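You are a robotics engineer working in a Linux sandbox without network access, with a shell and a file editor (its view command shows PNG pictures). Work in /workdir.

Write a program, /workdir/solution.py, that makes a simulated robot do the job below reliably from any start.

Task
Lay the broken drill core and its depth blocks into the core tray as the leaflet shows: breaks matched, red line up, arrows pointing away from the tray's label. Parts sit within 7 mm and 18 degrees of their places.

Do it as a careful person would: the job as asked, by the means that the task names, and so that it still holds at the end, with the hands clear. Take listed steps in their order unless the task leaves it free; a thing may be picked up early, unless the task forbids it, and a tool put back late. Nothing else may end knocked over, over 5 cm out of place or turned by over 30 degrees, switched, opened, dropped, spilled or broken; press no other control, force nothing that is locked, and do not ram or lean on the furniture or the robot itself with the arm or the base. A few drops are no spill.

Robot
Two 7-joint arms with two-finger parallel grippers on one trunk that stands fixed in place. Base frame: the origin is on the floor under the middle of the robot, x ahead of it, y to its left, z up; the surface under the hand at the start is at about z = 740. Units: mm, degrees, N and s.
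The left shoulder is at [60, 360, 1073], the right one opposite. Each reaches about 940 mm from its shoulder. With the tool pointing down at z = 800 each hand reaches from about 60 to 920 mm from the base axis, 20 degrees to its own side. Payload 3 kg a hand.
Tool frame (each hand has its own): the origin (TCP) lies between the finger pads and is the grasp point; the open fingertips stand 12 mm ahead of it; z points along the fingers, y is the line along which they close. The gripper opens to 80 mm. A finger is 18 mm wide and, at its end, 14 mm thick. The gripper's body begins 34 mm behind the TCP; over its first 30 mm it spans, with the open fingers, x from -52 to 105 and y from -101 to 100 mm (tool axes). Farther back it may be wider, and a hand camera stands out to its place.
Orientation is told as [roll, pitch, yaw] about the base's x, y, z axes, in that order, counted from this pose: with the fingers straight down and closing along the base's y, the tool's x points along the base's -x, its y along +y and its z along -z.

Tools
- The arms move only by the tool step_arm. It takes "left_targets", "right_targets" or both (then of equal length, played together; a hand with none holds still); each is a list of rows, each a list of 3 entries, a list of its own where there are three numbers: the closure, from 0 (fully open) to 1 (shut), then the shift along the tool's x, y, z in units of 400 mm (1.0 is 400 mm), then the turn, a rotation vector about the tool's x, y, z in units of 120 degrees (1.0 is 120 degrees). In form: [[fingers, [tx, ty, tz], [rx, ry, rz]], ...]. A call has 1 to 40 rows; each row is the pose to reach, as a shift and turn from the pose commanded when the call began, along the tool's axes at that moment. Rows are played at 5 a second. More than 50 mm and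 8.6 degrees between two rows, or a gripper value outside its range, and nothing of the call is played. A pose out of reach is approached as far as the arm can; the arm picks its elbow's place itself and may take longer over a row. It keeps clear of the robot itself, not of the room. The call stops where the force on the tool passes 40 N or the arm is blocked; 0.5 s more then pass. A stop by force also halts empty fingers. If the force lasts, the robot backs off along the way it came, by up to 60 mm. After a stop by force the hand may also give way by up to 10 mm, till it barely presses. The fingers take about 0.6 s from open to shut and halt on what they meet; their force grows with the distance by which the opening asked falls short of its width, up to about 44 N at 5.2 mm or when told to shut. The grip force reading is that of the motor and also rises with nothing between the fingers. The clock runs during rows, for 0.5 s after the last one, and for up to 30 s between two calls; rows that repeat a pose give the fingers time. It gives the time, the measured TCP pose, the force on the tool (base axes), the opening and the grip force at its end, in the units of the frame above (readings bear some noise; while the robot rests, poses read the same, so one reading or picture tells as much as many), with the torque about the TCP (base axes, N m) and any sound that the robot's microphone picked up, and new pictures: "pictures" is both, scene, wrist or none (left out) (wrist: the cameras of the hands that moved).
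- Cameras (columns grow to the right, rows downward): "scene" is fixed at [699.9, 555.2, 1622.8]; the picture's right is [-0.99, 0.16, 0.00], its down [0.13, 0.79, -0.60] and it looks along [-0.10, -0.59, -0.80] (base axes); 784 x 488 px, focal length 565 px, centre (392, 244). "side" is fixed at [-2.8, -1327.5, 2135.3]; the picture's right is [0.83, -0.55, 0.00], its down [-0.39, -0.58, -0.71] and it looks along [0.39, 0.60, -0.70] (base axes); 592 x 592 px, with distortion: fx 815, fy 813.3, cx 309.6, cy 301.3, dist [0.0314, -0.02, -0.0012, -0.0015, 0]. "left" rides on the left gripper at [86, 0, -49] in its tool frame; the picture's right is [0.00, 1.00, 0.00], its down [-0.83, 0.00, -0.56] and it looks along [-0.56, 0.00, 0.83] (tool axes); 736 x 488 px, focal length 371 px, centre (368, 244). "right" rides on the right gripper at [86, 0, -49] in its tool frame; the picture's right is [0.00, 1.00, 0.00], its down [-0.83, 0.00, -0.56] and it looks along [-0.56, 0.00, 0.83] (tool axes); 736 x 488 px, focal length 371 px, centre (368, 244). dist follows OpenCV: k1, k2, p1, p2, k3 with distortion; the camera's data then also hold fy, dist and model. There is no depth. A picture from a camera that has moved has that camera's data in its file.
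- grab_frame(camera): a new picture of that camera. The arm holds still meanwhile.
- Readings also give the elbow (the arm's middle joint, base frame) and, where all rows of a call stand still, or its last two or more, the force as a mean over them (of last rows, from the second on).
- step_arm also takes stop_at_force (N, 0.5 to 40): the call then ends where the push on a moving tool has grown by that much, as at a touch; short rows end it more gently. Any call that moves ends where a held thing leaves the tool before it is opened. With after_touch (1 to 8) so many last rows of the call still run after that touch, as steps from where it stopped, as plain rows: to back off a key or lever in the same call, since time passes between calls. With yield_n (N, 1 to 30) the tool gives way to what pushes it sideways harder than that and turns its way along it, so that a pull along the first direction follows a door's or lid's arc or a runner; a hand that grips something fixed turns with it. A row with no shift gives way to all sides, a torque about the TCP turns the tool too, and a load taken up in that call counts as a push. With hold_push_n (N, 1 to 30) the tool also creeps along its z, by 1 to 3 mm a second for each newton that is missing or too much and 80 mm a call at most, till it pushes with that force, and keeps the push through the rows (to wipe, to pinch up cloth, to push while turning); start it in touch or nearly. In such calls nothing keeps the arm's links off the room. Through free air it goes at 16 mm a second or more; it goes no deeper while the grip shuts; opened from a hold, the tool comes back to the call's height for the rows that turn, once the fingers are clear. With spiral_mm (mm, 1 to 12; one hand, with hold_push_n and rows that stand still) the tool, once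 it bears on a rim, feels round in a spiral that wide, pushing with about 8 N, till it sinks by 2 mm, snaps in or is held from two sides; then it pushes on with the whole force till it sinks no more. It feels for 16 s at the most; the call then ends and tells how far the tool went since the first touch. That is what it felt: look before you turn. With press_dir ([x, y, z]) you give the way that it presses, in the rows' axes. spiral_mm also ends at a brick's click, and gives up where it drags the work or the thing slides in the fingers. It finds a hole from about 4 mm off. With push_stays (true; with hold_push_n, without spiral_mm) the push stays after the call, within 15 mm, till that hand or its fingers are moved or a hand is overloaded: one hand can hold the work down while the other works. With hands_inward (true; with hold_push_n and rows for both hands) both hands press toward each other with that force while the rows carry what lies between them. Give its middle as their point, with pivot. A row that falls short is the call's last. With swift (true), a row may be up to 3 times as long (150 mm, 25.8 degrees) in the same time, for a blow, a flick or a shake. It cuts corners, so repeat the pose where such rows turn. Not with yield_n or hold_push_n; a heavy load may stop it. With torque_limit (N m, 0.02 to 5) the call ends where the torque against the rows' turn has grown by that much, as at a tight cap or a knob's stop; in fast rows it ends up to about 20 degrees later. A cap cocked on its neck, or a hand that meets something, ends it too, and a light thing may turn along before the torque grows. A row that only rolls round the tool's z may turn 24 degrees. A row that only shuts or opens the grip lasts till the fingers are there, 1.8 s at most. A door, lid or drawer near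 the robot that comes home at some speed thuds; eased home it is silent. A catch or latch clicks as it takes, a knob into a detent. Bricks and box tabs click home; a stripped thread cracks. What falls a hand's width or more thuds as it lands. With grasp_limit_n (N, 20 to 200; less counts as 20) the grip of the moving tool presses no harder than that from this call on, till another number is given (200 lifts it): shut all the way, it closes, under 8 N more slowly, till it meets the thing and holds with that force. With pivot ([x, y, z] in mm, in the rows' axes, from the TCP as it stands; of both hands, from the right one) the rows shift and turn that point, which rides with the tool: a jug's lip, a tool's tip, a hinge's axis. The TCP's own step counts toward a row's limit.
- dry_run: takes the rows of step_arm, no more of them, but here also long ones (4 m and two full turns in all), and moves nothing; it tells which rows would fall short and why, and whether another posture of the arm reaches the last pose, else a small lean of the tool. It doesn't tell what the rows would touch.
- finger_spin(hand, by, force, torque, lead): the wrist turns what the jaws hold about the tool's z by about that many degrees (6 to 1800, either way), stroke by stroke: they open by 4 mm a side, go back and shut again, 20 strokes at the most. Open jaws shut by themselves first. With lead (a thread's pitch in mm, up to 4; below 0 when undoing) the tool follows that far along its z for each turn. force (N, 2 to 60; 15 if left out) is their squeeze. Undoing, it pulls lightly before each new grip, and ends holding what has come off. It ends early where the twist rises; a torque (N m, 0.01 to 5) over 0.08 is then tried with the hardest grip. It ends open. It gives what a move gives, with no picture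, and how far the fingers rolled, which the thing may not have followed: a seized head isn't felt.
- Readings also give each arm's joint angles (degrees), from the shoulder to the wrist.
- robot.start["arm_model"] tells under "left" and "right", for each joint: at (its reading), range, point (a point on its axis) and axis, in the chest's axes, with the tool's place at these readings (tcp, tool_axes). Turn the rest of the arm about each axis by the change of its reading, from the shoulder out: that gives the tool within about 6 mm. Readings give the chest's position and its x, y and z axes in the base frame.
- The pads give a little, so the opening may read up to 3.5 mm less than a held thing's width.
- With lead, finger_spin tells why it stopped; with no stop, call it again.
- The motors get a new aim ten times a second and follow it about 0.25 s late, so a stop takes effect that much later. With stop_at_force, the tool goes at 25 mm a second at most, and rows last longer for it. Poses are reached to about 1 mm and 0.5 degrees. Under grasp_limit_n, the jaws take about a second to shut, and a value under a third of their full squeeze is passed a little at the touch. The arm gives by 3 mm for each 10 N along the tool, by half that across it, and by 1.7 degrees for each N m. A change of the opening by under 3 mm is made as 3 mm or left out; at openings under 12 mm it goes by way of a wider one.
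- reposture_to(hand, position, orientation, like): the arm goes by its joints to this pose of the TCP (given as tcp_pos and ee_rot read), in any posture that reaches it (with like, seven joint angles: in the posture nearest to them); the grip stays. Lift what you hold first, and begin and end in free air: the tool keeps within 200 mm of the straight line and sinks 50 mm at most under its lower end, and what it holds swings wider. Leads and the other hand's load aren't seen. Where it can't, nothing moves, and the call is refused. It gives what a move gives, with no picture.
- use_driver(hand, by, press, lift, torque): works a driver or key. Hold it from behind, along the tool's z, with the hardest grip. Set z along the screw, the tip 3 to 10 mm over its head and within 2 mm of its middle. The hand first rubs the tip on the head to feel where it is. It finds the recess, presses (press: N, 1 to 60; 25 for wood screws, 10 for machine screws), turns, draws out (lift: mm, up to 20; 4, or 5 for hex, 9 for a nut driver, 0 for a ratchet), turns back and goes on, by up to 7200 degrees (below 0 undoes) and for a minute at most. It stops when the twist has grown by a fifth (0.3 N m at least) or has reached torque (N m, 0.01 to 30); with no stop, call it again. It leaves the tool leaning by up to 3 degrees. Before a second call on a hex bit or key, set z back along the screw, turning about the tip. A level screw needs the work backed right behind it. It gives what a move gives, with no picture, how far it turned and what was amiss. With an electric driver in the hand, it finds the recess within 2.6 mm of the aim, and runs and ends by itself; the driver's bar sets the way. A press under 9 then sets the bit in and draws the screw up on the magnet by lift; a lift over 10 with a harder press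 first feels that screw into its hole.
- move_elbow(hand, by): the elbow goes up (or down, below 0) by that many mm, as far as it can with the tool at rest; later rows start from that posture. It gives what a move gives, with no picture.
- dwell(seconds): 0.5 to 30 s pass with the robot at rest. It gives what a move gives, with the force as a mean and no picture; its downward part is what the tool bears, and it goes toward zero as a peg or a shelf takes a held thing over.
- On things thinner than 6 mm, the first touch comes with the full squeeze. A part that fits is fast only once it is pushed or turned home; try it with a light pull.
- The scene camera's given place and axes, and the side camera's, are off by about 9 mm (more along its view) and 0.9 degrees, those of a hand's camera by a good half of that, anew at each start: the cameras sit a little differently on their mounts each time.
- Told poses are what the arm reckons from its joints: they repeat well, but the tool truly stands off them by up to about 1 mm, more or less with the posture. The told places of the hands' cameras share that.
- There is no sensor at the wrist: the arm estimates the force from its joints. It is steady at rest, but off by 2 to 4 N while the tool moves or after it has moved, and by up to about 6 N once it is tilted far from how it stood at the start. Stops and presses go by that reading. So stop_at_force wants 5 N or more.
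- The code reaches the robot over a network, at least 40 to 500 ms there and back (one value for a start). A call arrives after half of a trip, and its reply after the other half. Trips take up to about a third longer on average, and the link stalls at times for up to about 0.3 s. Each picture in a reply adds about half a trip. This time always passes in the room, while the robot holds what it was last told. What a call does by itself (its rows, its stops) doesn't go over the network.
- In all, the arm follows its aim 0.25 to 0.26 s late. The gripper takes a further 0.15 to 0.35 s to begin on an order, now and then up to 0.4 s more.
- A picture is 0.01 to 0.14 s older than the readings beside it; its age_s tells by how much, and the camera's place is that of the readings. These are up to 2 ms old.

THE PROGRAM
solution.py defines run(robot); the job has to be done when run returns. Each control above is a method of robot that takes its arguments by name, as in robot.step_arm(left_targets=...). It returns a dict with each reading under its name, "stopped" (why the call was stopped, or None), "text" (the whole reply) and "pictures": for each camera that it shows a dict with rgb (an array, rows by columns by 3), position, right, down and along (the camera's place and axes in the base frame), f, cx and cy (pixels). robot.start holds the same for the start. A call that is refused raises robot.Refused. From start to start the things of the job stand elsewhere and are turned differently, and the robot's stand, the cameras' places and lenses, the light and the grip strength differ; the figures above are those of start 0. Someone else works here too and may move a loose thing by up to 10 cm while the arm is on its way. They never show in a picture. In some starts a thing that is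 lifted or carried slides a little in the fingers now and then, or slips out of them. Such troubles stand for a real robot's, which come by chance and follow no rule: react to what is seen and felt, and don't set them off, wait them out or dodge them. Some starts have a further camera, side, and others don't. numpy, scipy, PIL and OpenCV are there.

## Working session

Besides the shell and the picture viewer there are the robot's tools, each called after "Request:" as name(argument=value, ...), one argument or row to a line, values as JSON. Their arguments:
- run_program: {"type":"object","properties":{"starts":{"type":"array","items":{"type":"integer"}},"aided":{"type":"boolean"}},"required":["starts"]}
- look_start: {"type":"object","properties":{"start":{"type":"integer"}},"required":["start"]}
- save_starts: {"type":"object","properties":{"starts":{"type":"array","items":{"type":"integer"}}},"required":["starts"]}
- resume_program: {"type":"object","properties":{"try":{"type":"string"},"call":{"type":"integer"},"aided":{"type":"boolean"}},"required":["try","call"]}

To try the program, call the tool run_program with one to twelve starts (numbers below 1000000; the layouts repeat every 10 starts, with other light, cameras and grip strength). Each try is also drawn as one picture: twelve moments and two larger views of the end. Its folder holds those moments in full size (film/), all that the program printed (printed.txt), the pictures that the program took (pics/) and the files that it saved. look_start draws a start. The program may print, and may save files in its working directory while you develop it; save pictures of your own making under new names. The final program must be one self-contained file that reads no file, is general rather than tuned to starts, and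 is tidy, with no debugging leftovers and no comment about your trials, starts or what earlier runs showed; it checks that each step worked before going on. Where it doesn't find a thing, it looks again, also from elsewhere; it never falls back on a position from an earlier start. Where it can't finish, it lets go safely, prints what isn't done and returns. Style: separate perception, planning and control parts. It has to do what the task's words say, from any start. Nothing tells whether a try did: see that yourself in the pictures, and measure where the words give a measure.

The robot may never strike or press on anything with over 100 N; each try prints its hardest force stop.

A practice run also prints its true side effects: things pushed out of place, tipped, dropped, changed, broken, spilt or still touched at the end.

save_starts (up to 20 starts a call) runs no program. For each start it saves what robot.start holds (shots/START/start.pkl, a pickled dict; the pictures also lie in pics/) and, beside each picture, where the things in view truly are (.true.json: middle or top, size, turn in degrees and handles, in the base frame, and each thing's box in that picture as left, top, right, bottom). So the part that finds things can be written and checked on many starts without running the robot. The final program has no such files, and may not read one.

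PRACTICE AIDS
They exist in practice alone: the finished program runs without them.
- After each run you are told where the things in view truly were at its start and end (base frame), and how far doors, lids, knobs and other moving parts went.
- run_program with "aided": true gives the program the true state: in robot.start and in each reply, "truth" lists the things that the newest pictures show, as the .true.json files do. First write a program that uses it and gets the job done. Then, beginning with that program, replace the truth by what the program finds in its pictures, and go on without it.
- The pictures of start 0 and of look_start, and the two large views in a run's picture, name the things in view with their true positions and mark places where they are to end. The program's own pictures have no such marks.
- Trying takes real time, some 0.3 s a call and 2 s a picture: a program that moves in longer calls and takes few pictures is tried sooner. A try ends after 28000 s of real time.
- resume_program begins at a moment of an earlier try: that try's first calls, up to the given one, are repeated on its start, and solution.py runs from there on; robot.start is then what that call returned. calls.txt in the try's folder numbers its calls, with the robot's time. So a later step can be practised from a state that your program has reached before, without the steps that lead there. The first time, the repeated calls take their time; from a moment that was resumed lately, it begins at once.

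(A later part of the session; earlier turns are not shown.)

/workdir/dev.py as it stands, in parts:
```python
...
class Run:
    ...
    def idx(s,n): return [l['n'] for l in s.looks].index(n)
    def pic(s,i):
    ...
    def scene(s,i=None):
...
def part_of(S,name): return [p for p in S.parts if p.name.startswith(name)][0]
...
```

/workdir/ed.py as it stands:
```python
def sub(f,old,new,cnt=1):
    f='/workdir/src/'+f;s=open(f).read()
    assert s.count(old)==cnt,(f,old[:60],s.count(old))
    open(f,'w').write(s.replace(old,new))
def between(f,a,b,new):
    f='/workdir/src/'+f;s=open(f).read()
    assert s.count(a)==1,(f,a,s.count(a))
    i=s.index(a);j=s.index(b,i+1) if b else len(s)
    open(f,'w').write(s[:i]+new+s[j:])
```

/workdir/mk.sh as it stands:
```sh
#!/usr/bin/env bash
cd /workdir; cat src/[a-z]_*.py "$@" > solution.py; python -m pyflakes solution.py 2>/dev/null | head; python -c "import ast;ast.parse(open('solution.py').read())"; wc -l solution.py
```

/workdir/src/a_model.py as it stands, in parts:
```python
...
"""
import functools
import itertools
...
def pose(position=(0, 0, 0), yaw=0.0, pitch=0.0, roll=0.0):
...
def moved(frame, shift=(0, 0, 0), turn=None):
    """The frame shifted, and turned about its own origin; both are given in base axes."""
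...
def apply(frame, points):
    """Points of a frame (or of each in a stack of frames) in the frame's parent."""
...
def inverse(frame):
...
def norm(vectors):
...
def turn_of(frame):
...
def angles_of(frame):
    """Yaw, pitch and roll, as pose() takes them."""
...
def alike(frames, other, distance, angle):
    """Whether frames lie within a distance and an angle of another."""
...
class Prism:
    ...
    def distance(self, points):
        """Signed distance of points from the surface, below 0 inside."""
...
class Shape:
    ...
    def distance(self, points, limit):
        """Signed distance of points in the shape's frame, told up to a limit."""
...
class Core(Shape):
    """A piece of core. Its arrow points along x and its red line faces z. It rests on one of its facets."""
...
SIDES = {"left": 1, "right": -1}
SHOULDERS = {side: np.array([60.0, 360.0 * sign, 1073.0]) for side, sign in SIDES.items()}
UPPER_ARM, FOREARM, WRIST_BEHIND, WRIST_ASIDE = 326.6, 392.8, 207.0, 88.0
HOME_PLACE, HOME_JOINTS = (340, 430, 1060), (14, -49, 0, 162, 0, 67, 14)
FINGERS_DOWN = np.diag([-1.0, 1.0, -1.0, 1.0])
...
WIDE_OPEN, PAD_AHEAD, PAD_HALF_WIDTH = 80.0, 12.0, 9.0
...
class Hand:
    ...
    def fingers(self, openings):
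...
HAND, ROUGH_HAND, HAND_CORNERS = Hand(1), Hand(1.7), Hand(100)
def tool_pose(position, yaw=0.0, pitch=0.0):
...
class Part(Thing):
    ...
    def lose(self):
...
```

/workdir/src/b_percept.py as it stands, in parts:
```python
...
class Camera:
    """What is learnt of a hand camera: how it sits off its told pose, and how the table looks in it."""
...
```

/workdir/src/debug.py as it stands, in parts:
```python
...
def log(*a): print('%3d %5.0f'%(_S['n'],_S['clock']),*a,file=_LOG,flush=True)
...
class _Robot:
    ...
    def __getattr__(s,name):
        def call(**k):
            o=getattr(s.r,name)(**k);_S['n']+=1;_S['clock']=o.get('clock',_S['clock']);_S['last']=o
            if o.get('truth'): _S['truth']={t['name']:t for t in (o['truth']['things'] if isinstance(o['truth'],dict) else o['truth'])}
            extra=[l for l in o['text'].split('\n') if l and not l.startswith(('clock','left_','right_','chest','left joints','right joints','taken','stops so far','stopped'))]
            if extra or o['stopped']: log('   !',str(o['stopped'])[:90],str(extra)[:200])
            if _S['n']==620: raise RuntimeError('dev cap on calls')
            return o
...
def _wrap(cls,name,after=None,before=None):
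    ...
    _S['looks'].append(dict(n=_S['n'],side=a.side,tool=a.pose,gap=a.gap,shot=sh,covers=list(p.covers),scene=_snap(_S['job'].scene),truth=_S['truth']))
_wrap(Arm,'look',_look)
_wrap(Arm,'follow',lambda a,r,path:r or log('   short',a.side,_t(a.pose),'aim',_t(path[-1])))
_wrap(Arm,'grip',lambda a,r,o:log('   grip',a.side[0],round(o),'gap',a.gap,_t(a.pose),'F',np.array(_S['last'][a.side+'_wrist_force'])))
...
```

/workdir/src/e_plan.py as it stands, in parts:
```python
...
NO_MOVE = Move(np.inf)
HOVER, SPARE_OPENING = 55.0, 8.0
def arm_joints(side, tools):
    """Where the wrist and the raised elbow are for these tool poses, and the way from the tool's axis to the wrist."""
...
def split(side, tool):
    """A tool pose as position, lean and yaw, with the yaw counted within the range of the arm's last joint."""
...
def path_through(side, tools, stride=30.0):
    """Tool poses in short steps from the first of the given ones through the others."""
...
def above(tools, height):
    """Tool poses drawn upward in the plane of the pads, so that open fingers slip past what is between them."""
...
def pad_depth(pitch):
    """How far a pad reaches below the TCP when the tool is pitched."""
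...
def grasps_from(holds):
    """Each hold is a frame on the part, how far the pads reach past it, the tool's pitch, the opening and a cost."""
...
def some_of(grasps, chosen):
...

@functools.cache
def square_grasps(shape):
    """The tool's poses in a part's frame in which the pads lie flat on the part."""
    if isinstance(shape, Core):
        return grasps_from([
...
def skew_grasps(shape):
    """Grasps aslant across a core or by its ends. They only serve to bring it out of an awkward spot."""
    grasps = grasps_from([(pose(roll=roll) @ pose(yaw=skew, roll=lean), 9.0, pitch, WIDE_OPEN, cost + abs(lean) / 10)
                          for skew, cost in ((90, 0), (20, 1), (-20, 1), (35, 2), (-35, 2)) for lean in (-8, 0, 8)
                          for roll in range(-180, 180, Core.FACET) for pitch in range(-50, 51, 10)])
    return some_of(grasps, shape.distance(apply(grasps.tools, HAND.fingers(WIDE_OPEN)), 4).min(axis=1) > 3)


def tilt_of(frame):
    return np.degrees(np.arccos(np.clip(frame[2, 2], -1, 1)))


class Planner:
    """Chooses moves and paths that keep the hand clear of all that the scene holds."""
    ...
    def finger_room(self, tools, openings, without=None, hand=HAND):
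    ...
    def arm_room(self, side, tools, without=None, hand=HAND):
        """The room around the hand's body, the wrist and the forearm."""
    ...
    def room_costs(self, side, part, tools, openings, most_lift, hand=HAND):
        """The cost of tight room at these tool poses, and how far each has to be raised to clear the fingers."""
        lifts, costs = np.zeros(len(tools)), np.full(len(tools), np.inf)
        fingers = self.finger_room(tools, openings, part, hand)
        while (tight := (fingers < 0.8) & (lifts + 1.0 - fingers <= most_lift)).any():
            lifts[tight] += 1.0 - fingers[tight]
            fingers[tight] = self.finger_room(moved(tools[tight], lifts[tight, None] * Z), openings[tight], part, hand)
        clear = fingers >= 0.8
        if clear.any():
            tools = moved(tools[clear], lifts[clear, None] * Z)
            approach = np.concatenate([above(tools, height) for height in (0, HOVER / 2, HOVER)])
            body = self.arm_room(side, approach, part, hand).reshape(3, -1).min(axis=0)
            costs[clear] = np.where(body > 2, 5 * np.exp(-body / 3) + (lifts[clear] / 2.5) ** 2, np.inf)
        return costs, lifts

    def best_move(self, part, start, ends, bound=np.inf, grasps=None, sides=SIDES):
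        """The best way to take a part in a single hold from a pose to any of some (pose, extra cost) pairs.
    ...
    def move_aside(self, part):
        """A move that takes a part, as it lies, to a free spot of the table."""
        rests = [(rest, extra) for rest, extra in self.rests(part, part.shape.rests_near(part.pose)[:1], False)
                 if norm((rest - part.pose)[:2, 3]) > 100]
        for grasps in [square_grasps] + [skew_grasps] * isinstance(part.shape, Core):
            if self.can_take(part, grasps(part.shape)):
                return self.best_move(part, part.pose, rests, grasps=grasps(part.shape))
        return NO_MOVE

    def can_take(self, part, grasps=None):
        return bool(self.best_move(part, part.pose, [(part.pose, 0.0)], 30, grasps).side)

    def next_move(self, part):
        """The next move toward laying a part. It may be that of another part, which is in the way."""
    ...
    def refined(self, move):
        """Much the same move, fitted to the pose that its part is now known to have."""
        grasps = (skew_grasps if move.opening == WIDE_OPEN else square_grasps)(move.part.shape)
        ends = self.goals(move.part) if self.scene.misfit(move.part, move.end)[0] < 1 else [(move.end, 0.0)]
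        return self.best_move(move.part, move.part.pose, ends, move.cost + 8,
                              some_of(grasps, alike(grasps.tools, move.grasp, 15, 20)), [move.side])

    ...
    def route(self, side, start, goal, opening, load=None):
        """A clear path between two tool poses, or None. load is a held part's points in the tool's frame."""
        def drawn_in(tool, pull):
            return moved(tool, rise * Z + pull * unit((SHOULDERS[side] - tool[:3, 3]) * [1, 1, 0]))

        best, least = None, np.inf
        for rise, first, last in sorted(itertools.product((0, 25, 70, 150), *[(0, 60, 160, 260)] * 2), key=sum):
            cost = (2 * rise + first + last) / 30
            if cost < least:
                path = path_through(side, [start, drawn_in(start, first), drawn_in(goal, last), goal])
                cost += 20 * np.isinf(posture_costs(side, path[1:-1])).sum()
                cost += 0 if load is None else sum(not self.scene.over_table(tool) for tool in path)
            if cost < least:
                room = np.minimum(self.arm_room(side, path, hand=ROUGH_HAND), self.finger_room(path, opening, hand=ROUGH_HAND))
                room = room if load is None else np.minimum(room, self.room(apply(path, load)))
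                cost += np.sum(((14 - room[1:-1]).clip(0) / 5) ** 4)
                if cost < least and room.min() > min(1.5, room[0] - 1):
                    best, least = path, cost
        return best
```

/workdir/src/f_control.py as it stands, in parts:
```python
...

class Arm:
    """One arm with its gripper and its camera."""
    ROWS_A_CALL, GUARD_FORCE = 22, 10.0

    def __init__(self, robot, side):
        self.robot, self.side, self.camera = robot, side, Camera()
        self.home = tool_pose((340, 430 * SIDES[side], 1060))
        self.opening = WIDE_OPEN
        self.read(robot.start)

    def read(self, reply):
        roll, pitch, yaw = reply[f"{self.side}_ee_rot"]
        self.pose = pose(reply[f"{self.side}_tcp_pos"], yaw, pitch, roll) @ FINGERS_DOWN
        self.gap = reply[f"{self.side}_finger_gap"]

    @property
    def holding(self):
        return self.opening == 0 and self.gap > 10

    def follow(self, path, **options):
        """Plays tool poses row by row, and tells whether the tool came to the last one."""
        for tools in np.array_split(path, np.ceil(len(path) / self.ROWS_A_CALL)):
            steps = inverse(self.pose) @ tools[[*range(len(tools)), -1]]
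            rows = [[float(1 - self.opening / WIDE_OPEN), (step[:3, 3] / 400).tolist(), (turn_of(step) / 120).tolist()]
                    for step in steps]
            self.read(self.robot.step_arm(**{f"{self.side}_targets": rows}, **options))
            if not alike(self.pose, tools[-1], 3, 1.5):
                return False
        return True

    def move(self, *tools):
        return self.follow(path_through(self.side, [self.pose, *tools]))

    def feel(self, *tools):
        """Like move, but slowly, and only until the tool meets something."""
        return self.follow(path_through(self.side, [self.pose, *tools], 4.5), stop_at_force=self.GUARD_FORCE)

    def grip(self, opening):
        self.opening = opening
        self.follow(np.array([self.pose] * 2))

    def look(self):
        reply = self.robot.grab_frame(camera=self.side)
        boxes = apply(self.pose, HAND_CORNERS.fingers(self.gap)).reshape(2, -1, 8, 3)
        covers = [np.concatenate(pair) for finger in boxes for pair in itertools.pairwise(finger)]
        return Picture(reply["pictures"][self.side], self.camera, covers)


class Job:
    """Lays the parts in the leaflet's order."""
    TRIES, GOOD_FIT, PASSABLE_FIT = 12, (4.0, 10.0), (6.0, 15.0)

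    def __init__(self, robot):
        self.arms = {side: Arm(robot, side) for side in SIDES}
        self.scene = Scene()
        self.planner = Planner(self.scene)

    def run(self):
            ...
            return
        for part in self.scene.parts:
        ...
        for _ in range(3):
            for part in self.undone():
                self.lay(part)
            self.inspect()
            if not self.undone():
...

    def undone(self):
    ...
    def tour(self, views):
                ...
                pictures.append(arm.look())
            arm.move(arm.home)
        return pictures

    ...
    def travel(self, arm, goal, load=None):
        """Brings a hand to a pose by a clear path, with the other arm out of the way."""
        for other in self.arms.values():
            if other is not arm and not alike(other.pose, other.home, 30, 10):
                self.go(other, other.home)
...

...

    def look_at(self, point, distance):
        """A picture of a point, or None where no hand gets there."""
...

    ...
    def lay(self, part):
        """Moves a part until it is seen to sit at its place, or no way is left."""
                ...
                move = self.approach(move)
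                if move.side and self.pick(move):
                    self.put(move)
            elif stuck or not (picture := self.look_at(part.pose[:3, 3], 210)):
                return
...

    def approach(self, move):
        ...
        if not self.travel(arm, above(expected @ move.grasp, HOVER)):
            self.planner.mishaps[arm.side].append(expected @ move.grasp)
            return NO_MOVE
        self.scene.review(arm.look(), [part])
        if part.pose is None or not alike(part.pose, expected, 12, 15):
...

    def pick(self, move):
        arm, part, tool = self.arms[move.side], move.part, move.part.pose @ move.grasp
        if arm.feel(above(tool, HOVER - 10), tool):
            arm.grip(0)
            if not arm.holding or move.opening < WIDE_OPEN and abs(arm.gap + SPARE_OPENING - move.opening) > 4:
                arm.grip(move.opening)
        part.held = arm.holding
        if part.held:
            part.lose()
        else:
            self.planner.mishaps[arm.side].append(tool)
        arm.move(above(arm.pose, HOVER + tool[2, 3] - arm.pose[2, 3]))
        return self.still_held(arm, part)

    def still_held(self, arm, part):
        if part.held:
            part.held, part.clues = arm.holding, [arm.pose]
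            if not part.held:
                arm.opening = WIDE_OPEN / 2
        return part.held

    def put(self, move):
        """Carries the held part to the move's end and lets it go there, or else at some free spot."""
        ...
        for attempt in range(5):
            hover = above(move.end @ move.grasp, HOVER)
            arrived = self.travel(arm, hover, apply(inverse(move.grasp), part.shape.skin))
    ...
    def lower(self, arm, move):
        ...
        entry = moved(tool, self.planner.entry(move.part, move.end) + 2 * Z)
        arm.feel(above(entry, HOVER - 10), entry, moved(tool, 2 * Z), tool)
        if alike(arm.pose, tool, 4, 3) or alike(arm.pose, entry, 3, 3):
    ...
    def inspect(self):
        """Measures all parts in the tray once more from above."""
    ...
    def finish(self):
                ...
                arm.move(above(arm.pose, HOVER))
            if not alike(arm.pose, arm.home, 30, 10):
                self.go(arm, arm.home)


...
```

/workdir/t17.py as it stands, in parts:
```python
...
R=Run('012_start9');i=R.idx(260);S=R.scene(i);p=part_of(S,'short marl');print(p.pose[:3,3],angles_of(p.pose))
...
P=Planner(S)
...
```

View /workdir/v/a.png

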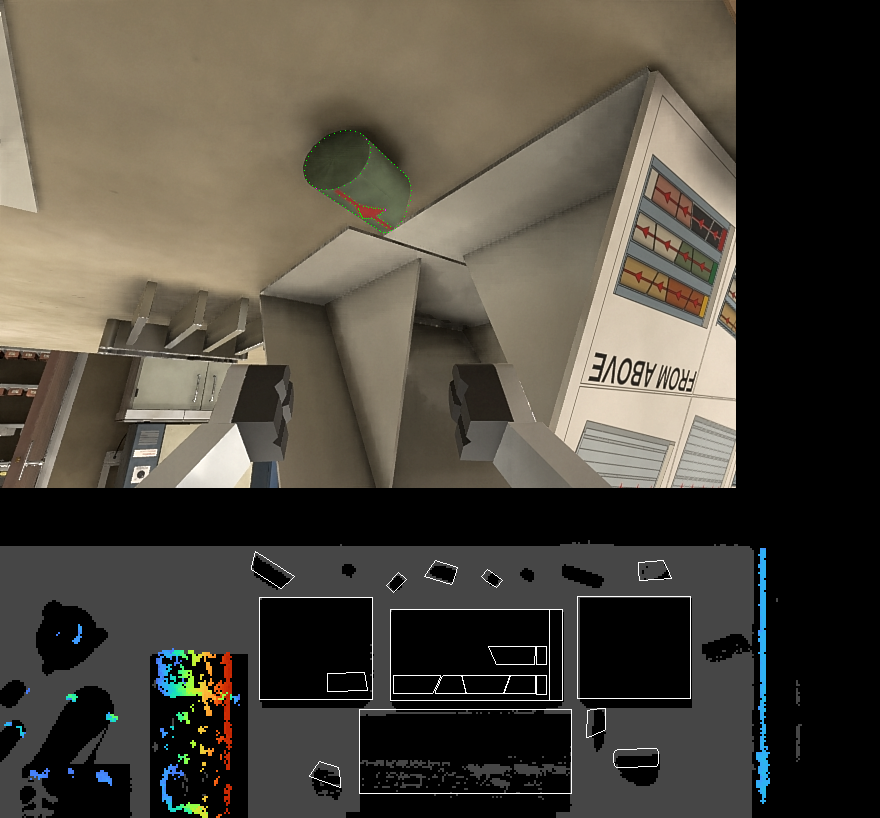

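```bash
cd /workdir && python - <<'E'
from ed import *
between('e_plan.py',"    grasps = grasps_from([(pose(roll=roll) @ pose(yaw=skew","    return some_of(grasps, shape.distance",
'''    ways = [(90, 9.0, 0), (90, 1.0, 1), (90, -7.0, 2)]
    ways += [(skew, bite, abs(skew) / 18 + 6 / bite) for skew in (20, -20, 35, -35, 45, -45) for bite in (9.0, 4.0)]
    grasps = grasps_from([(pose(roll=roll) @ pose(yaw=skew, roll=lean), bite, pitch, WIDE_OPEN, cost + abs(lean) / 10)
                          for skew, bite, cost in ways for lean in (-8, 0, 8)
                          for roll in range(-180, 180, Core.FACET) for pitch in range(-50, 51, 10)])
''')
sub('e_plan.py',"HAND.fingers(WIDE_OPEN)), 4)","ROUGH_HAND.fingers(WIDE_OPEN)), 4)")
sub('e_plan.py','''            approach = np.concatenate([above(tools, height) for height in (0, HOVER / 2, HOVER)])
            body = self.arm_room(side, approach, part, hand).reshape(3, -1).min(axis=0)''',
'''            approach = np.concatenate([tools, above(tools, HOVER / 2), above(tools, HOVER), moved(tools, HOVER * Z)])
            body = self.arm_room(side, approach, part, hand).reshape(4, -1).min(axis=0)''')

between('f_control.py',"class Arm:","    def feel(self",'''class Arm:
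    """One arm with its gripper and its camera."""
    ROWS_A_CALL, GUARD_FORCE = 22, 10.0

    def __init__(self, robot, side):
        self.robot, self.side, self.camera = robot, side, Camera()
        self.home = tool_pose(np.multiply(HOME_PLACE, (1, SIDES[side], 1)))
        self.opening = WIDE_OPEN
        self.read(robot.start)

    def read(self, reply):
        roll, pitch, yaw = reply[f"{self.side}_ee_rot"]
        self.pose = pose(reply[f"{self.side}_tcp_pos"], yaw, pitch, roll) @ FINGERS_DOWN
        self.gap, self.elbow = reply[f"{self.side}_finger_gap"], reply[f"{self.side}_elbow"]

    @property
    def holding(self):
        return self.opening == 0 and self.gap > 10

    def play(self, tools, **options):
        """Plays tool poses as the rows of one call, and tells whether it ran to its end."""
        rows = [[float(1 - self.opening / WIDE_OPEN), (step[:3, 3] / 400).tolist(), (turn_of(step) / 120).tolist()]
                for step in inverse(self.pose) @ [*tools, tools[-1]]]
        reply = self.robot.step_arm(**{f"{self.side}_targets": rows}, **options)
        self.read(reply)
        return not reply["stopped"]

    def follow(self, path, **options):
        """Moves along a path of tool poses, and tells whether the tool came to rest at the last one."""
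        for tools in np.array_split(path, np.ceil(len(path) / self.ROWS_A_CALL)):
            if self.play(tools, **options) and not alike(self.pose, tools[-1], 1.3, 0.8):
                self.play([self.pose])
            if not alike(self.pose, tools[-1], 3, 1.5):
                return False
        return True

    def raise_elbow(self):
        """Brings a sagging elbow back up to where the planner takes it to be."""
        sag = arm_joints(self.side, self.pose[None])[1][0, 2] - self.elbow[2]
        if sag > 20:
            with contextlib.suppress(self.robot.Refused):
                self.read(self.robot.move_elbow(hand=self.side, by=float(sag)))

    def unwind(self):
        """At home, undoes whatever twist the joints have taken on, which would cost reach."""
        joints = [float(angle * (1 if i % 2 else SIDES[self.side])) for i, angle in enumerate(HOME_JOINTS)]
        with contextlib.suppress(self.robot.Refused):
            self.read(self.robot.reposture_to(hand=self.side, position=self.home[:3, 3].tolist(),
                                              orientation=[0.0, 0.0, 0.0], like=joints))

    def move(self, *tools):
        return self.follow(path_through(self.side, [self.pose, *tools]))

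''')
sub('a_model.py',"import functools","import contextlib\nimport functools")
sub('f_control.py',"TRIES, GOOD_FIT, PASSABLE_FIT = 12,","TRIES, GOOD_FIT, PASSABLE_FIT = 20,")
sub('f_control.py','''            for part in self.undone():
                self.lay(part)
            self.inspect()''','''            turns = []
            while due := [part for part in self.undone() if turns.count(part) < 2]:
                turns.append(due[0])
                self.lay(due[0])
            self.inspect()''')
sub('f_control.py','''            arm.move(arm.home)
        return pictures''','''            if arm.move(arm.home):
                arm.unwind()
        return pictures''')
between('f_control.py',"        for other in self.arms.values():\n            if other is not arm","    def look_at",'''        return all(self.park(other) for other in self.arms.values() if other is not arm) and self.go(arm, goal, load)

    def go(self, arm, goal, load=None):
        path = self.planner.route(arm.side, arm.pose, goal, max(arm.opening, arm.gap), load)
        if arrived := path is not None and arm.follow(path):
            arm.raise_elbow()
        return arrived

    def park(self, arm):
        if not alike(arm.pose, arm.home, 30, 10) and self.go(arm, arm.home):
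            arm.unwind()
        return alike(arm.pose, arm.home, 150, 180)

''')
sub('f_control.py','''            self.planner.mishaps[arm.side].append(expected @ move.grasp)
            return NO_MOVE''','''            self.planner.mishaps[arm.side].append(expected @ move.grasp)
            self.park(arm)
            return NO_MOVE''')
sub('f_control.py','''        part.held = arm.holding
        if part.held:
            part.lose()
        else:
            self.planner.mishaps[arm.side].append(tool)
        arm.move(above(arm.pose, HOVER + tool[2, 3] - arm.pose[2, 3]))
        return self.still_held(arm, part)

    def still_held(self, arm, part):
        if part.held:
            part.held, part.clues = arm.holding, [arm.pose]
            if not part.held:
                arm.opening = WIDE_OPEN / 2
        return part.held
''','''        if not arm.holding:
            self.planner.mishaps[arm.side].append(tool)
            arm.move(above(arm.pose, HOVER + tool[2, 3] - arm.pose[2, 3]))
            return False
        arm.move(moved(arm.pose, 15 * Z), moved(arm.pose, HOVER * Z))
        return self.still_held(arm, part)

    def still_held(self, arm, part):
        """Whether a part is in the hand. If it has slipped out, it is to be looked for under the hand."""
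        part.pose, part.held, part.clues = None, arm.holding, [arm.pose]
        if not part.held:
            arm.opening = WIDE_OPEN
        return part.held
''')
sub('f_control.py',"hover = above(move.end @ move.grasp, HOVER)","hover = moved(move.end @ move.grasp, HOVER * Z)")
sub('f_control.py',"arm.feel(above(entry, HOVER - 10), entry,","arm.feel(moved(entry, (HOVER - 10) * Z), entry,")
sub('f_control.py','''            return True
        arm.move(above(arm.pose, HOVER + tool[2, 3] - arm.pose[2, 3]))''','''            return True
        arm.move(moved(arm.pose, (HOVER + tool[2, 3] - arm.pose[2, 3]) * Z))''')
sub('f_control.py','''            if not alike(arm.pose, arm.home, 30, 10):
                self.go(arm, arm.home)
''','''            self.park(arm)
''')
sub('e_plan.py',"path = path_through(side, [start, drawn_in(start, first), drawn_in(goal, last), goal])",
"path = path_through(side, [start, drawn_in(start, first), drawn_in(goal, last), goal], stride)")
sub('e_plan.py',"        best, least = None, np.inf\n        for rise","        best, least, stride = None, np.inf, 30 if load is None else 20\n        for rise")
sub('debug.py',"if _S['n']==620","if _S['n']==900")
sub('debug.py',"_wrap(Arm,'look',_look)","_wrap(Arm,'look',_look)\n_wrap(Arm,'unwind',lambda a,r:(abs(_S['b'][2])>60 or abs(_S['last'][a.side+'_joint angles'][2])>20) and log('   unwind',a.side,_S['b'],_S['last'][a.side+'_joint angles']),lambda a:_S['last'][a.side+'_joint angles'])")
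sub('debug.py',"            o=getattr(s.r,name)(**k);","            try: o=getattr(s.r,name)(**k)\n            except s.Refused as e: log('   REFUSED',name,str(e)[:200]);raise\n            ")
E
cat >> t17.py <<'E'
t=time.time();m=P.next_move(p);print(m.cost,m.side,m.opening,time.time()-t,m.grasp[:3,3]);T=p.pose@m.grasp;print(split('right',T))
print(P.route('right',tool_pose((340,-430,1060)),above(T,55),80) is not None)
p0=p.pose;p.pose=None;print(P.route('right',moved(T,55*Z),moved(m.end@m.grasp,55*Z),60,apply(inverse(m.grasp),p.shape.skin)) is not None)
ims=[cv2.resize(R.pic(i).rgb,None,fx=.55,fy=.55) for i,l in enumerate(R.looks) if 323<l['n']<=343][:9]
print([l['n'] for l in R.looks if 323<l['n']<=343])
while len(ims)%3: ims.append(ims[0]*0)
cv2.imwrite('v/a.png',np.vstack([np.hstack(ims[i:i+3]) for i in range(0,len(ims),3)])[...,::-1])
E
python t17.py | tail -13;  sed -n '/^32[0-9] /p;/^33[0-9] /p' runs/012_start9/log.txt | cut -c1-170
```

```text
 [ 991.24  142.22  739.91]
 [ 991.24  142.22 1029.91]
 [ 823.81 -281.78  739.91]
 [ 991.24 -281.78  739.91]
 [ 991.24 -281.78 1029.91]]
sq 0
skew 102
[ 939.15 -339.79  761.95] [-24.79 -46.19 -25.15] -17.4 -55.9 -50.6 6.5
[ 939.15 -339.79  761.95] [-24.79 -46.19 154.85] -17.4 -55.9 -50.6 6.5
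[ 938.   -339.31  757.86] [-22.56 -44.87 -26.74] -17.2 -58.5 -51.9 6.1
[ 938.   -339.31  757.86] [-22.56 -44.87 153.26] -17.2 -58.5 -51.9 6.1
[ 946.37 -344.2   771.11] [-15.48 -45.67 -18.72] -11.5 -52.2 -45.6 6.2
[ 946.37 -344.2   771.11] [-15.48 -45.67 161.28] -11.5 -52.2 -45.6 6.2
321   933    measure long basalt piece [919.9 273.4 757.9][-87.3   0.   88.4] ERR [-1.   0.1 -0.1] 1 tilt 90 scores [9.2 9.2 9.2]
321   933   refined NO MOVE
321   933   plan long basalt piece left 59.4 open 80 lift 0.0 REST [540.  176.  757.9][ 0. -0. 90.] 0.5s
324   944    measure long basalt piece [920.1 273.8 757.9][-87.9  -0.   89.6] ERR [-0.8  0.6 -0.1] 0 tilt 90 scores [10.2 10.2  9.1]
324   944   refined long basalt piece left 11.3 open 80 lift 0.0 REST [540.  176.  757.9][ 0. -0. 90.] 0.0s
326   951    grip l 0 gap 36.0 [919.9 274.4 765.7] yaw 121 tilt 40 lean -8 F [-0.4  0.6  3.7]
327   953    ! stopped in row 4 (left hand): the held thing left the tool; the commanded pose is now the  []Traceback (most recent call last):
  File "/workdir/t17.py", line 11, in <module>
    t=time.time();m=P.next_move(p);print(m.cost,m.side,m.opening,time.time()-t,m.grasp[:3,3]);T=p.pose@m.grasp;print(split('right',T))
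                                                                               ~~~~~~~^^^^^^
TypeError: 'NoneType' object is not subscriptable
```

View /workdir/v/a.png

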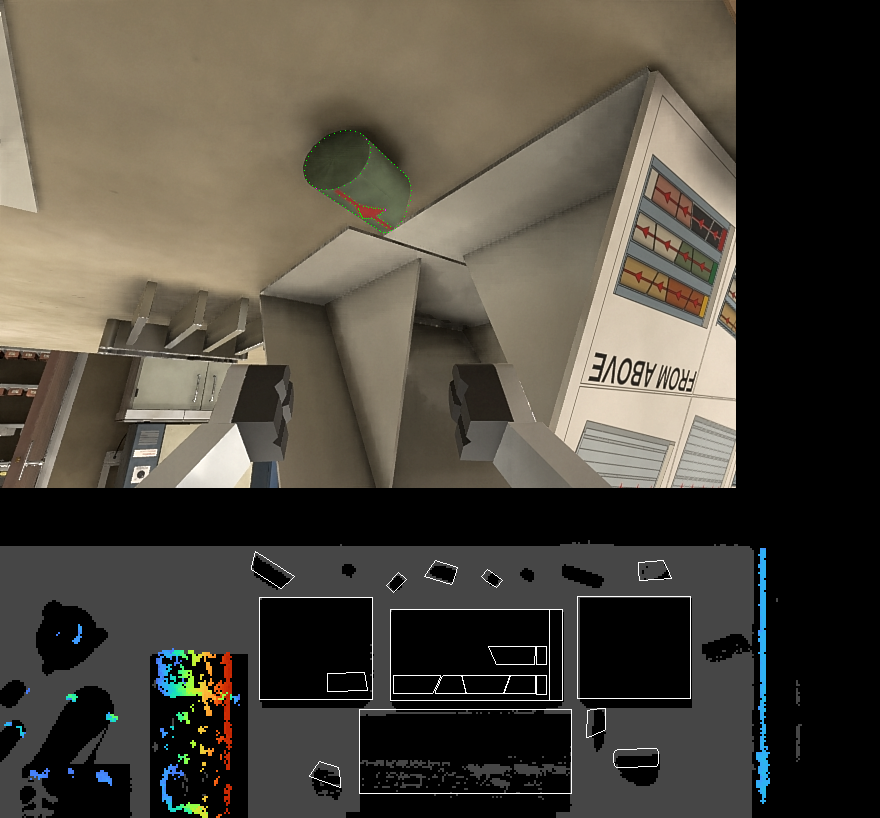

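```bash
cd /workdir && cat > t18.py <<'E'
from dev import *
R=Run('012_start9');i=R.idx(260);S=R.scene(i);p=part_of(S,'short marl');P=Planner(S)
rng=np.random.default_rng(0);N=150000
par=np.column_stack([rng.uniform(-70,70,N),rng.uniform(-24,24,N),rng.uniform(-20,20,N),rng.uniform(-20,20,N),rng.uniform(-55,55,N),rng.uniform(-2,10,N),rng.integers(0,2,N)*180])
G=np.array([pose((x,0,0))@pose(yaw=s,roll=l)@pose((0,y,pad_depth(pi)-b),0,pi)@tool_pose((0,0,0),f) for s,x,y,l,pi,b,f in par])
T=p.pose@G;slack=UPPER_ARM+FOREARM-norm(arm_joints('right',T)[0]-SHOULDERS['right'])
ok=slack>1;par,G,T,slack=par[ok],G[ok],T[ok],slack[ok];print(ok.sum())
own=p.shape.distance(apply(G,ROUGH_HAND.fingers(80.)),6).min(1);ok=own>2;par,G,T,slack,own=par[ok],G[ok],T[ok],slack[ok],own[ok];print(ok.sum())
fr=P.finger_room(T,80.,p);ar=P.arm_room('right',T,p);ok=(fr>.8)&(ar>2);print(ok.sum())
print('skew x y lean pitch bite flip')
for k in np.argsort(-np.where(ok,np.minimum(slack,ar+3),-9))[:25]: print(par[k].round(),slack[k].round(1),own[k].round(1),fr[k].round(1),ar[k].round(1),split('right',T[k]).round())
ims=[cv2.resize(R.pic(i).rgb,None,fx=.55,fy=.55) for i,l in enumerate(R.looks) if 323<l['n']<=343][:9]
print([l['n'] for l in R.looks if 323<l['n']<=343])
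while len(ims)%3: ims.append(ims[0]*0)
cv2.imwrite('v/a.png',np.vstack([np.hstack(ims[i:i+3]) for i in range(0,len(ims),3)])[...,::-1])
E
python t18.py
```

```text
3736
1668
54
skew x y lean pitch bite flip
[-31.  24. -13.   8.  48.   5.   0.] 11.0 6.0 3.2 6.9 [ 933. -357.  765.   26.  -41.  223.]
[-27.  19.  -7.  14.  46.   1.   0.] 9.3 6.0 1.9 9.5 [ 937. -357.  770.   25.  -41. -129.]
[-55.  23.  -2. -16.  54.   3.   0.] 8.1 3.3 1.1 4.9 [ 943. -368.  770.   26.  -50.  188.]
[-43.  22.  -9.  -7.  53.   1.   0.] 8.5 6.0 11.7 4.8 [ 940. -360.  772.   29.  -45.  205.]
[-27.  21. -15.  11.  41.   2.   0.] 10.3 4.9 3.3 4.4 [ 932. -353.  768.   22.  -36. -132.]
[-22.  23.  -5.  14.  49.  -1.   0.] 7.3 6.0 4.3 13.5 [ 936. -361.  772.   31.  -40. -124.]
[-41.  21.  -1.   1.  54.   2.   0.] 7.2 6.0 14.9 5.8 [ 943. -365.  770.   26.  -47.  210.]
[-15.  17. -19.  13.  51.  -0.   0.] 7.0 2.6 1.0 6.4 [ 927. -349.  768.   37.  -36. -117.]
[-24.  21. -14.   9.  45.   3.   0.] 6.8 5.1 3.2 12.6 [ 932. -355.  767.   28.  -36. -129.]
[-28.  23.  -6.   9.  54.   4.   0.] 6.6 6.0 4.8 4.2 [ 938. -362.  768.   33.  -44. -132.]
[-39.  22.   1.   5.  52.   2.   0.] 6.3 5.4 11.5 8.0 [ 944. -366.  770.   25.  -45.  215.]
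[-20.  24. -17.   9.  52.   4.   0.] 6.3 3.8 1.8 3.7 [ 929. -357.  765.   36.  -38. -124.]
[-19.   3. -16.  13.  54.  -2.   0.] 6.2 4.8 3.5 4.6 [ 934. -336.  770.   37.  -40. -121.]
[-53.  22.  -3. -10.  48.  -1.   0.] 6.9 4.9 10.0 3.1 [ 943. -366.  774.   22.  -43.  194.]
[-31.  11.   3.  16.  54.  -0.   0.] 6.1 6.0 3.7 5.1 [ 946. -356.  773.   27.  -49. -131.]
[-18.  19. -15.  13.  53.   1.   0.] 6.6 5.1 1.1 2.9 [ 930. -353.  767.   38.  -39. -120.]
[-22.  15.  -5.  14.  51.  -1.   0.] 5.9 6.0 4.1 11.4 [ 939. -354.  772.   32.  -42. -124.]
[-28.  22. -18.   4.  43.   5.   0.] 5.8 2.3 8.4 5.2 [ 931. -352.  767.   27.  -33.  224.]
[-23.   9. -13.  11.  54.   1.   0.] 5.6 5.5 3.9 5.5 [ 936. -344.  768.   35.  -41. -126.]
[-38.  23. -17.  -4.  48.   6.   0.] 7.6 4.2 8.9 2.6 [ 934. -354.  767.   30.  -39.  212.]
[-38.  23.  -3.   4.  53.   8.   0.] 6.8 6.0 5.1 2.6 [ 941. -364.  764.   27.  -46.  216.]
[-17.  24. -14.  12.  47.   1.   0.] 5.5 6.0 2.6 13.2 [ 929. -359.  769.   33.  -35. -120.]
[-37.  20.   2.  10.  54.   7.   0.] 5.6 3.9 1.4 2.4 [ 945. -365.  765.   25.  -49.  220.]
[-35.  22. -18. -10.  53.  -1.   0.] 5.1 2.2 13.3 8.4 [ 934. -354.  777.   37.  -39.  212.]
[-45.  23.   1.   5.  52.   0.   0.] 9.5 2.8 13.4 2.0 [ 943. -367.  772.   21.  -48.  209.]
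[324, 330, 333, 335, 337, 340, 343]
```

View /workdir/v/a.png

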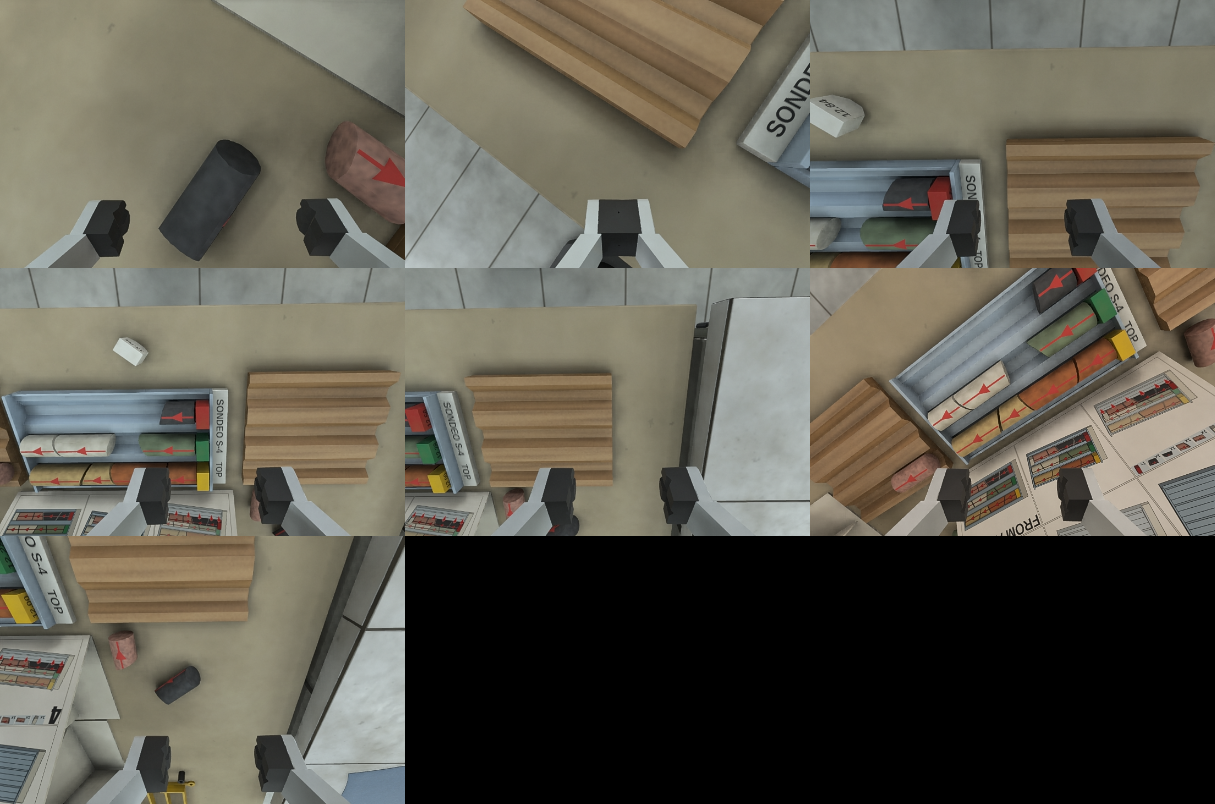

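```bash
cd /workdir && python - <<'E'
from ed import *
between('e_plan.py',"    ways = [(90, 9.0, 0)","def tilt_of",
'''    ways = [(90, 0, bite, cost) for bite, cost in ((9.0, 0), (1.0, 1))]
    ways += [(skew, x, bite, abs(skew) / 18 + abs(x) / 10 + 6 / bite) for skew in (22, -22, 35, -35)
             for x in np.array([0, -1, 1]) * min(shape.length / 2 - 6, 24) for bite in (9.0, 4.0)]
    grasps = grasps_from([(pose(roll=roll) @ pose(yaw=skew, roll=lean) @ pose(x * X), bite, pitch, WIDE_OPEN,
                           cost + abs(lean) / 10) for skew, x, bite, cost in ways
                          for lean in range(-12, 13, 4) for pitch in range(-50, 51, 5)])
    return some_of(grasps, shape.distance(apply(grasps.tools, HAND.fingers(WIDE_OPEN)), 4).min(axis=1) > 2.5)


def squared(move):
    """A move as it is once the jaws have turned a core that lay aslant between them."""
    up, closing = move.part.pose[2, :3], move.grasp[:3, 1]
    turn = moved(pose(), turn=up * np.degrees(np.arctan(closing[0] / (closing @ np.cross(up, X)))))
    return move._replace(grasp=turn @ move.grasp, end=move.end @ turn.T, opening=2 * Core.RADIUS + SPARE_OPENING)


''')
sub('e_plan.py','''@functools.cache
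def skew_grasps(shape):
    """Grasps aslant across a core or by its ends. They only serve to bring it out of an awkward spot."""
''','''def skew_grasps(part):
    """Grasps aslant across a lying core or by its ends. They only serve to bring it out of an awkward spot."""
    shape, roll = part.shape, -angles_of(part.pose)[2]
''')
between('e_plan.py',"        for grasps in [square_grasps] + [skew_grasps]","    def can_take",'''        grasps = square_grasps(part.shape)
        if isinstance(part.shape, Core) and not self.can_take(part):
            grasps = skew_grasps(part)
        return self.best_move(part, part.pose, rests, grasps=grasps) if self.can_take(part, grasps) else NO_MOVE

''')
sub('e_plan.py',"        grasps = (skew_grasps if move.opening == WIDE_OPEN else square_grasps)(move.part.shape)\n",
"        grasps = skew_grasps(move.part) if move.opening == WIDE_OPEN else square_grasps(move.part.shape)\n")
sub('f_control.py','''            if self.play(tools, **options) and not alike(self.pose, tools[-1], 1.3, 0.8):
                self.play([self.pose])
''','''            if not (self.play(tools, **options) and alike(self.pose, tools[-1], 1.3, 0.8)):
                self.play([self.pose] * 3)
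''')
between('f_control.py',"                if move.side and self.pick(move):","            elif stuck",'''                if move.side and (move := self.pick(move)).side:
                    self.put(move)
''')
between('f_control.py',"    def pick(self, move):","    def still_held",'''    def pick(self, move):
        """Grips and lifts a part, and gives the move to go on with if the part is then in the hand."""
        arm, part, tool = self.arms[move.side], move.part, move.part.pose @ move.grasp
        if arm.feel(above(tool, HOVER - 10), tool):
            arm.grip(0)
            if not arm.holding or move.opening < WIDE_OPEN and abs(arm.gap + SPARE_OPENING - move.opening) > 4:
                arm.grip(move.opening)
        if not arm.holding:
            self.planner.mishaps[arm.side].append(tool)
            arm.move(above(arm.pose, HOVER + tool[2, 3] - arm.pose[2, 3]))
            return NO_MOVE
        if move.opening == WIDE_OPEN and arm.gap < 2 * Core.RADIUS + 2:
            move = squared(move)
        arm.move(moved(arm.pose, 15 * Z), moved(arm.pose, HOVER * Z))
        return move if self.still_held(arm, part) else NO_MOVE

''')
sub('f_control.py',"part.pose, part.held, part.clues = None, arm.holding, [arm.pose]","part.pose, part.held, part.clues = None, arm.holding, [arm.pose] + part.clues[:part.held]")
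E
cat > t17.py <<'E'
from dev import *
R=Run('012_start9');i=R.idx(260);S=R.scene(i);p=part_of(S,'short marl');p0=p.pose
P=Planner(S);rng=np.random.default_rng(0)
for k in range(8):
    p.pose=moved(p0,rng.normal(0,1.5,3)*[1,1,0]*(k>0),rng.normal(0,1)*Z*(k>0))
    t=time.time();m=P.next_move(p)
    if not m.side: print('none',p.pose[:3,3]);continue
    T=p.pose@m.grasp;print('%.1f'%m.cost,m.side,m.opening,'%.1fs'%(time.time()-t),m.grasp[:3,3],split('right',T),UPPER_ARM+FOREARM-norm(arm_joints('right',T[None])[0]-SHOULDERS['right']),P.arm_room('right',T[None],p),P.refined(m).cost,end=' ')
    print(P.route('right',tool_pose((340,-430,1060)),above(T,55),80) is not None,end=' ')
    m=squared(m);p.pose=None;print(m.grasp[:3,1],m.grasp[:3,3],P.route('right',moved(T,55*Z),moved(m.end@m.grasp,55*Z),36,apply(inverse(m.grasp),p.shape.skin)) is not None)
E
python t17.py
```

```text
20.3 right 80.0 1.1s [ 16.59 -11.59   5.65] [ 934.16 -357.57  763.52   29.59  -40.31  216.28] [7.65] [7.43] 17.436194793159366 True [ 0.  1. -0.] [20.25  0.02  5.61] True
19.9 right 80.0 0.7s [ 16.36 -11.91   5.64] [ 933.32 -356.99  763.51   27.94  -41.61  219.09] [10.28] [6.03] 16.987199796250348 True [-0.    1.    0.07] [20.25 -0.37  5.6 ] True
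19.7 right 80.0 0.7s [ 16.16 -12.18  10.63] [ 932.68 -358.89  768.49   27.28  -42.05  218.19] [12.73] [6.86] 16.769299602014883 True [-0.    1.    0.07] [20.25 -0.7  10.59] True
18.1 right 80.0 0.6s [17.93 -9.64 10.65] [ 931.9  -359.6   768.52   27.7   -37.03 -126.47] [8.56] [14.91] 15.464986064322575 True [-0.    0.98  0.2 ] [20.25 -2.21 10.62] True
19.8 right 80.0 0.7s [ 16.16 -12.18  10.63] [ 933.12 -357.75  768.49   28.01  -41.56  219.19] [11.69] [6.91] 16.873200847446714 True [-0.    1.    0.07] [20.25 -0.7  10.59] True
20.6 right 80.0 0.6s [ 16.59 -11.59   5.65] [ 934.04 -355.62  763.52   29.84  -40.13  216.63] [7.56] [5.9] 17.703472759710206 True [ 0.  1. -0.] [20.25  0.02  5.61] True
21.0 right 80.0 0.7s [ 16.59 -11.57  10.65] [ 935.33 -357.17  768.52   28.94  -40.78  215.36] [8.69] [5.99] 18.125147545697928 True [ 0.  1. -0.] [20.25  0.04 10.61] True
20.2 right 80.0 0.7s [ 16.59 -11.59   5.65] [ 933.43 -357.18  763.52   29.44  -40.42  216.07] [8.49] [6.82] 17.296116997474545 True [ 0.  1. -0.] [20.25  0.02  5.61] True
```

```bash
cd /workdir && python - <<'E'
from ed import *
between('f_control.py',"        part.pose, part.held, part.clues = None, arm.holding","        if not part.held:",'''        part.clues = [arm.pose] + (part.clues[:1] if part.held else [])
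        part.pose, part.held = None, arm.holding
''')
E
./mk.sh src/debug.py
```

```text
1708 solution.py
```

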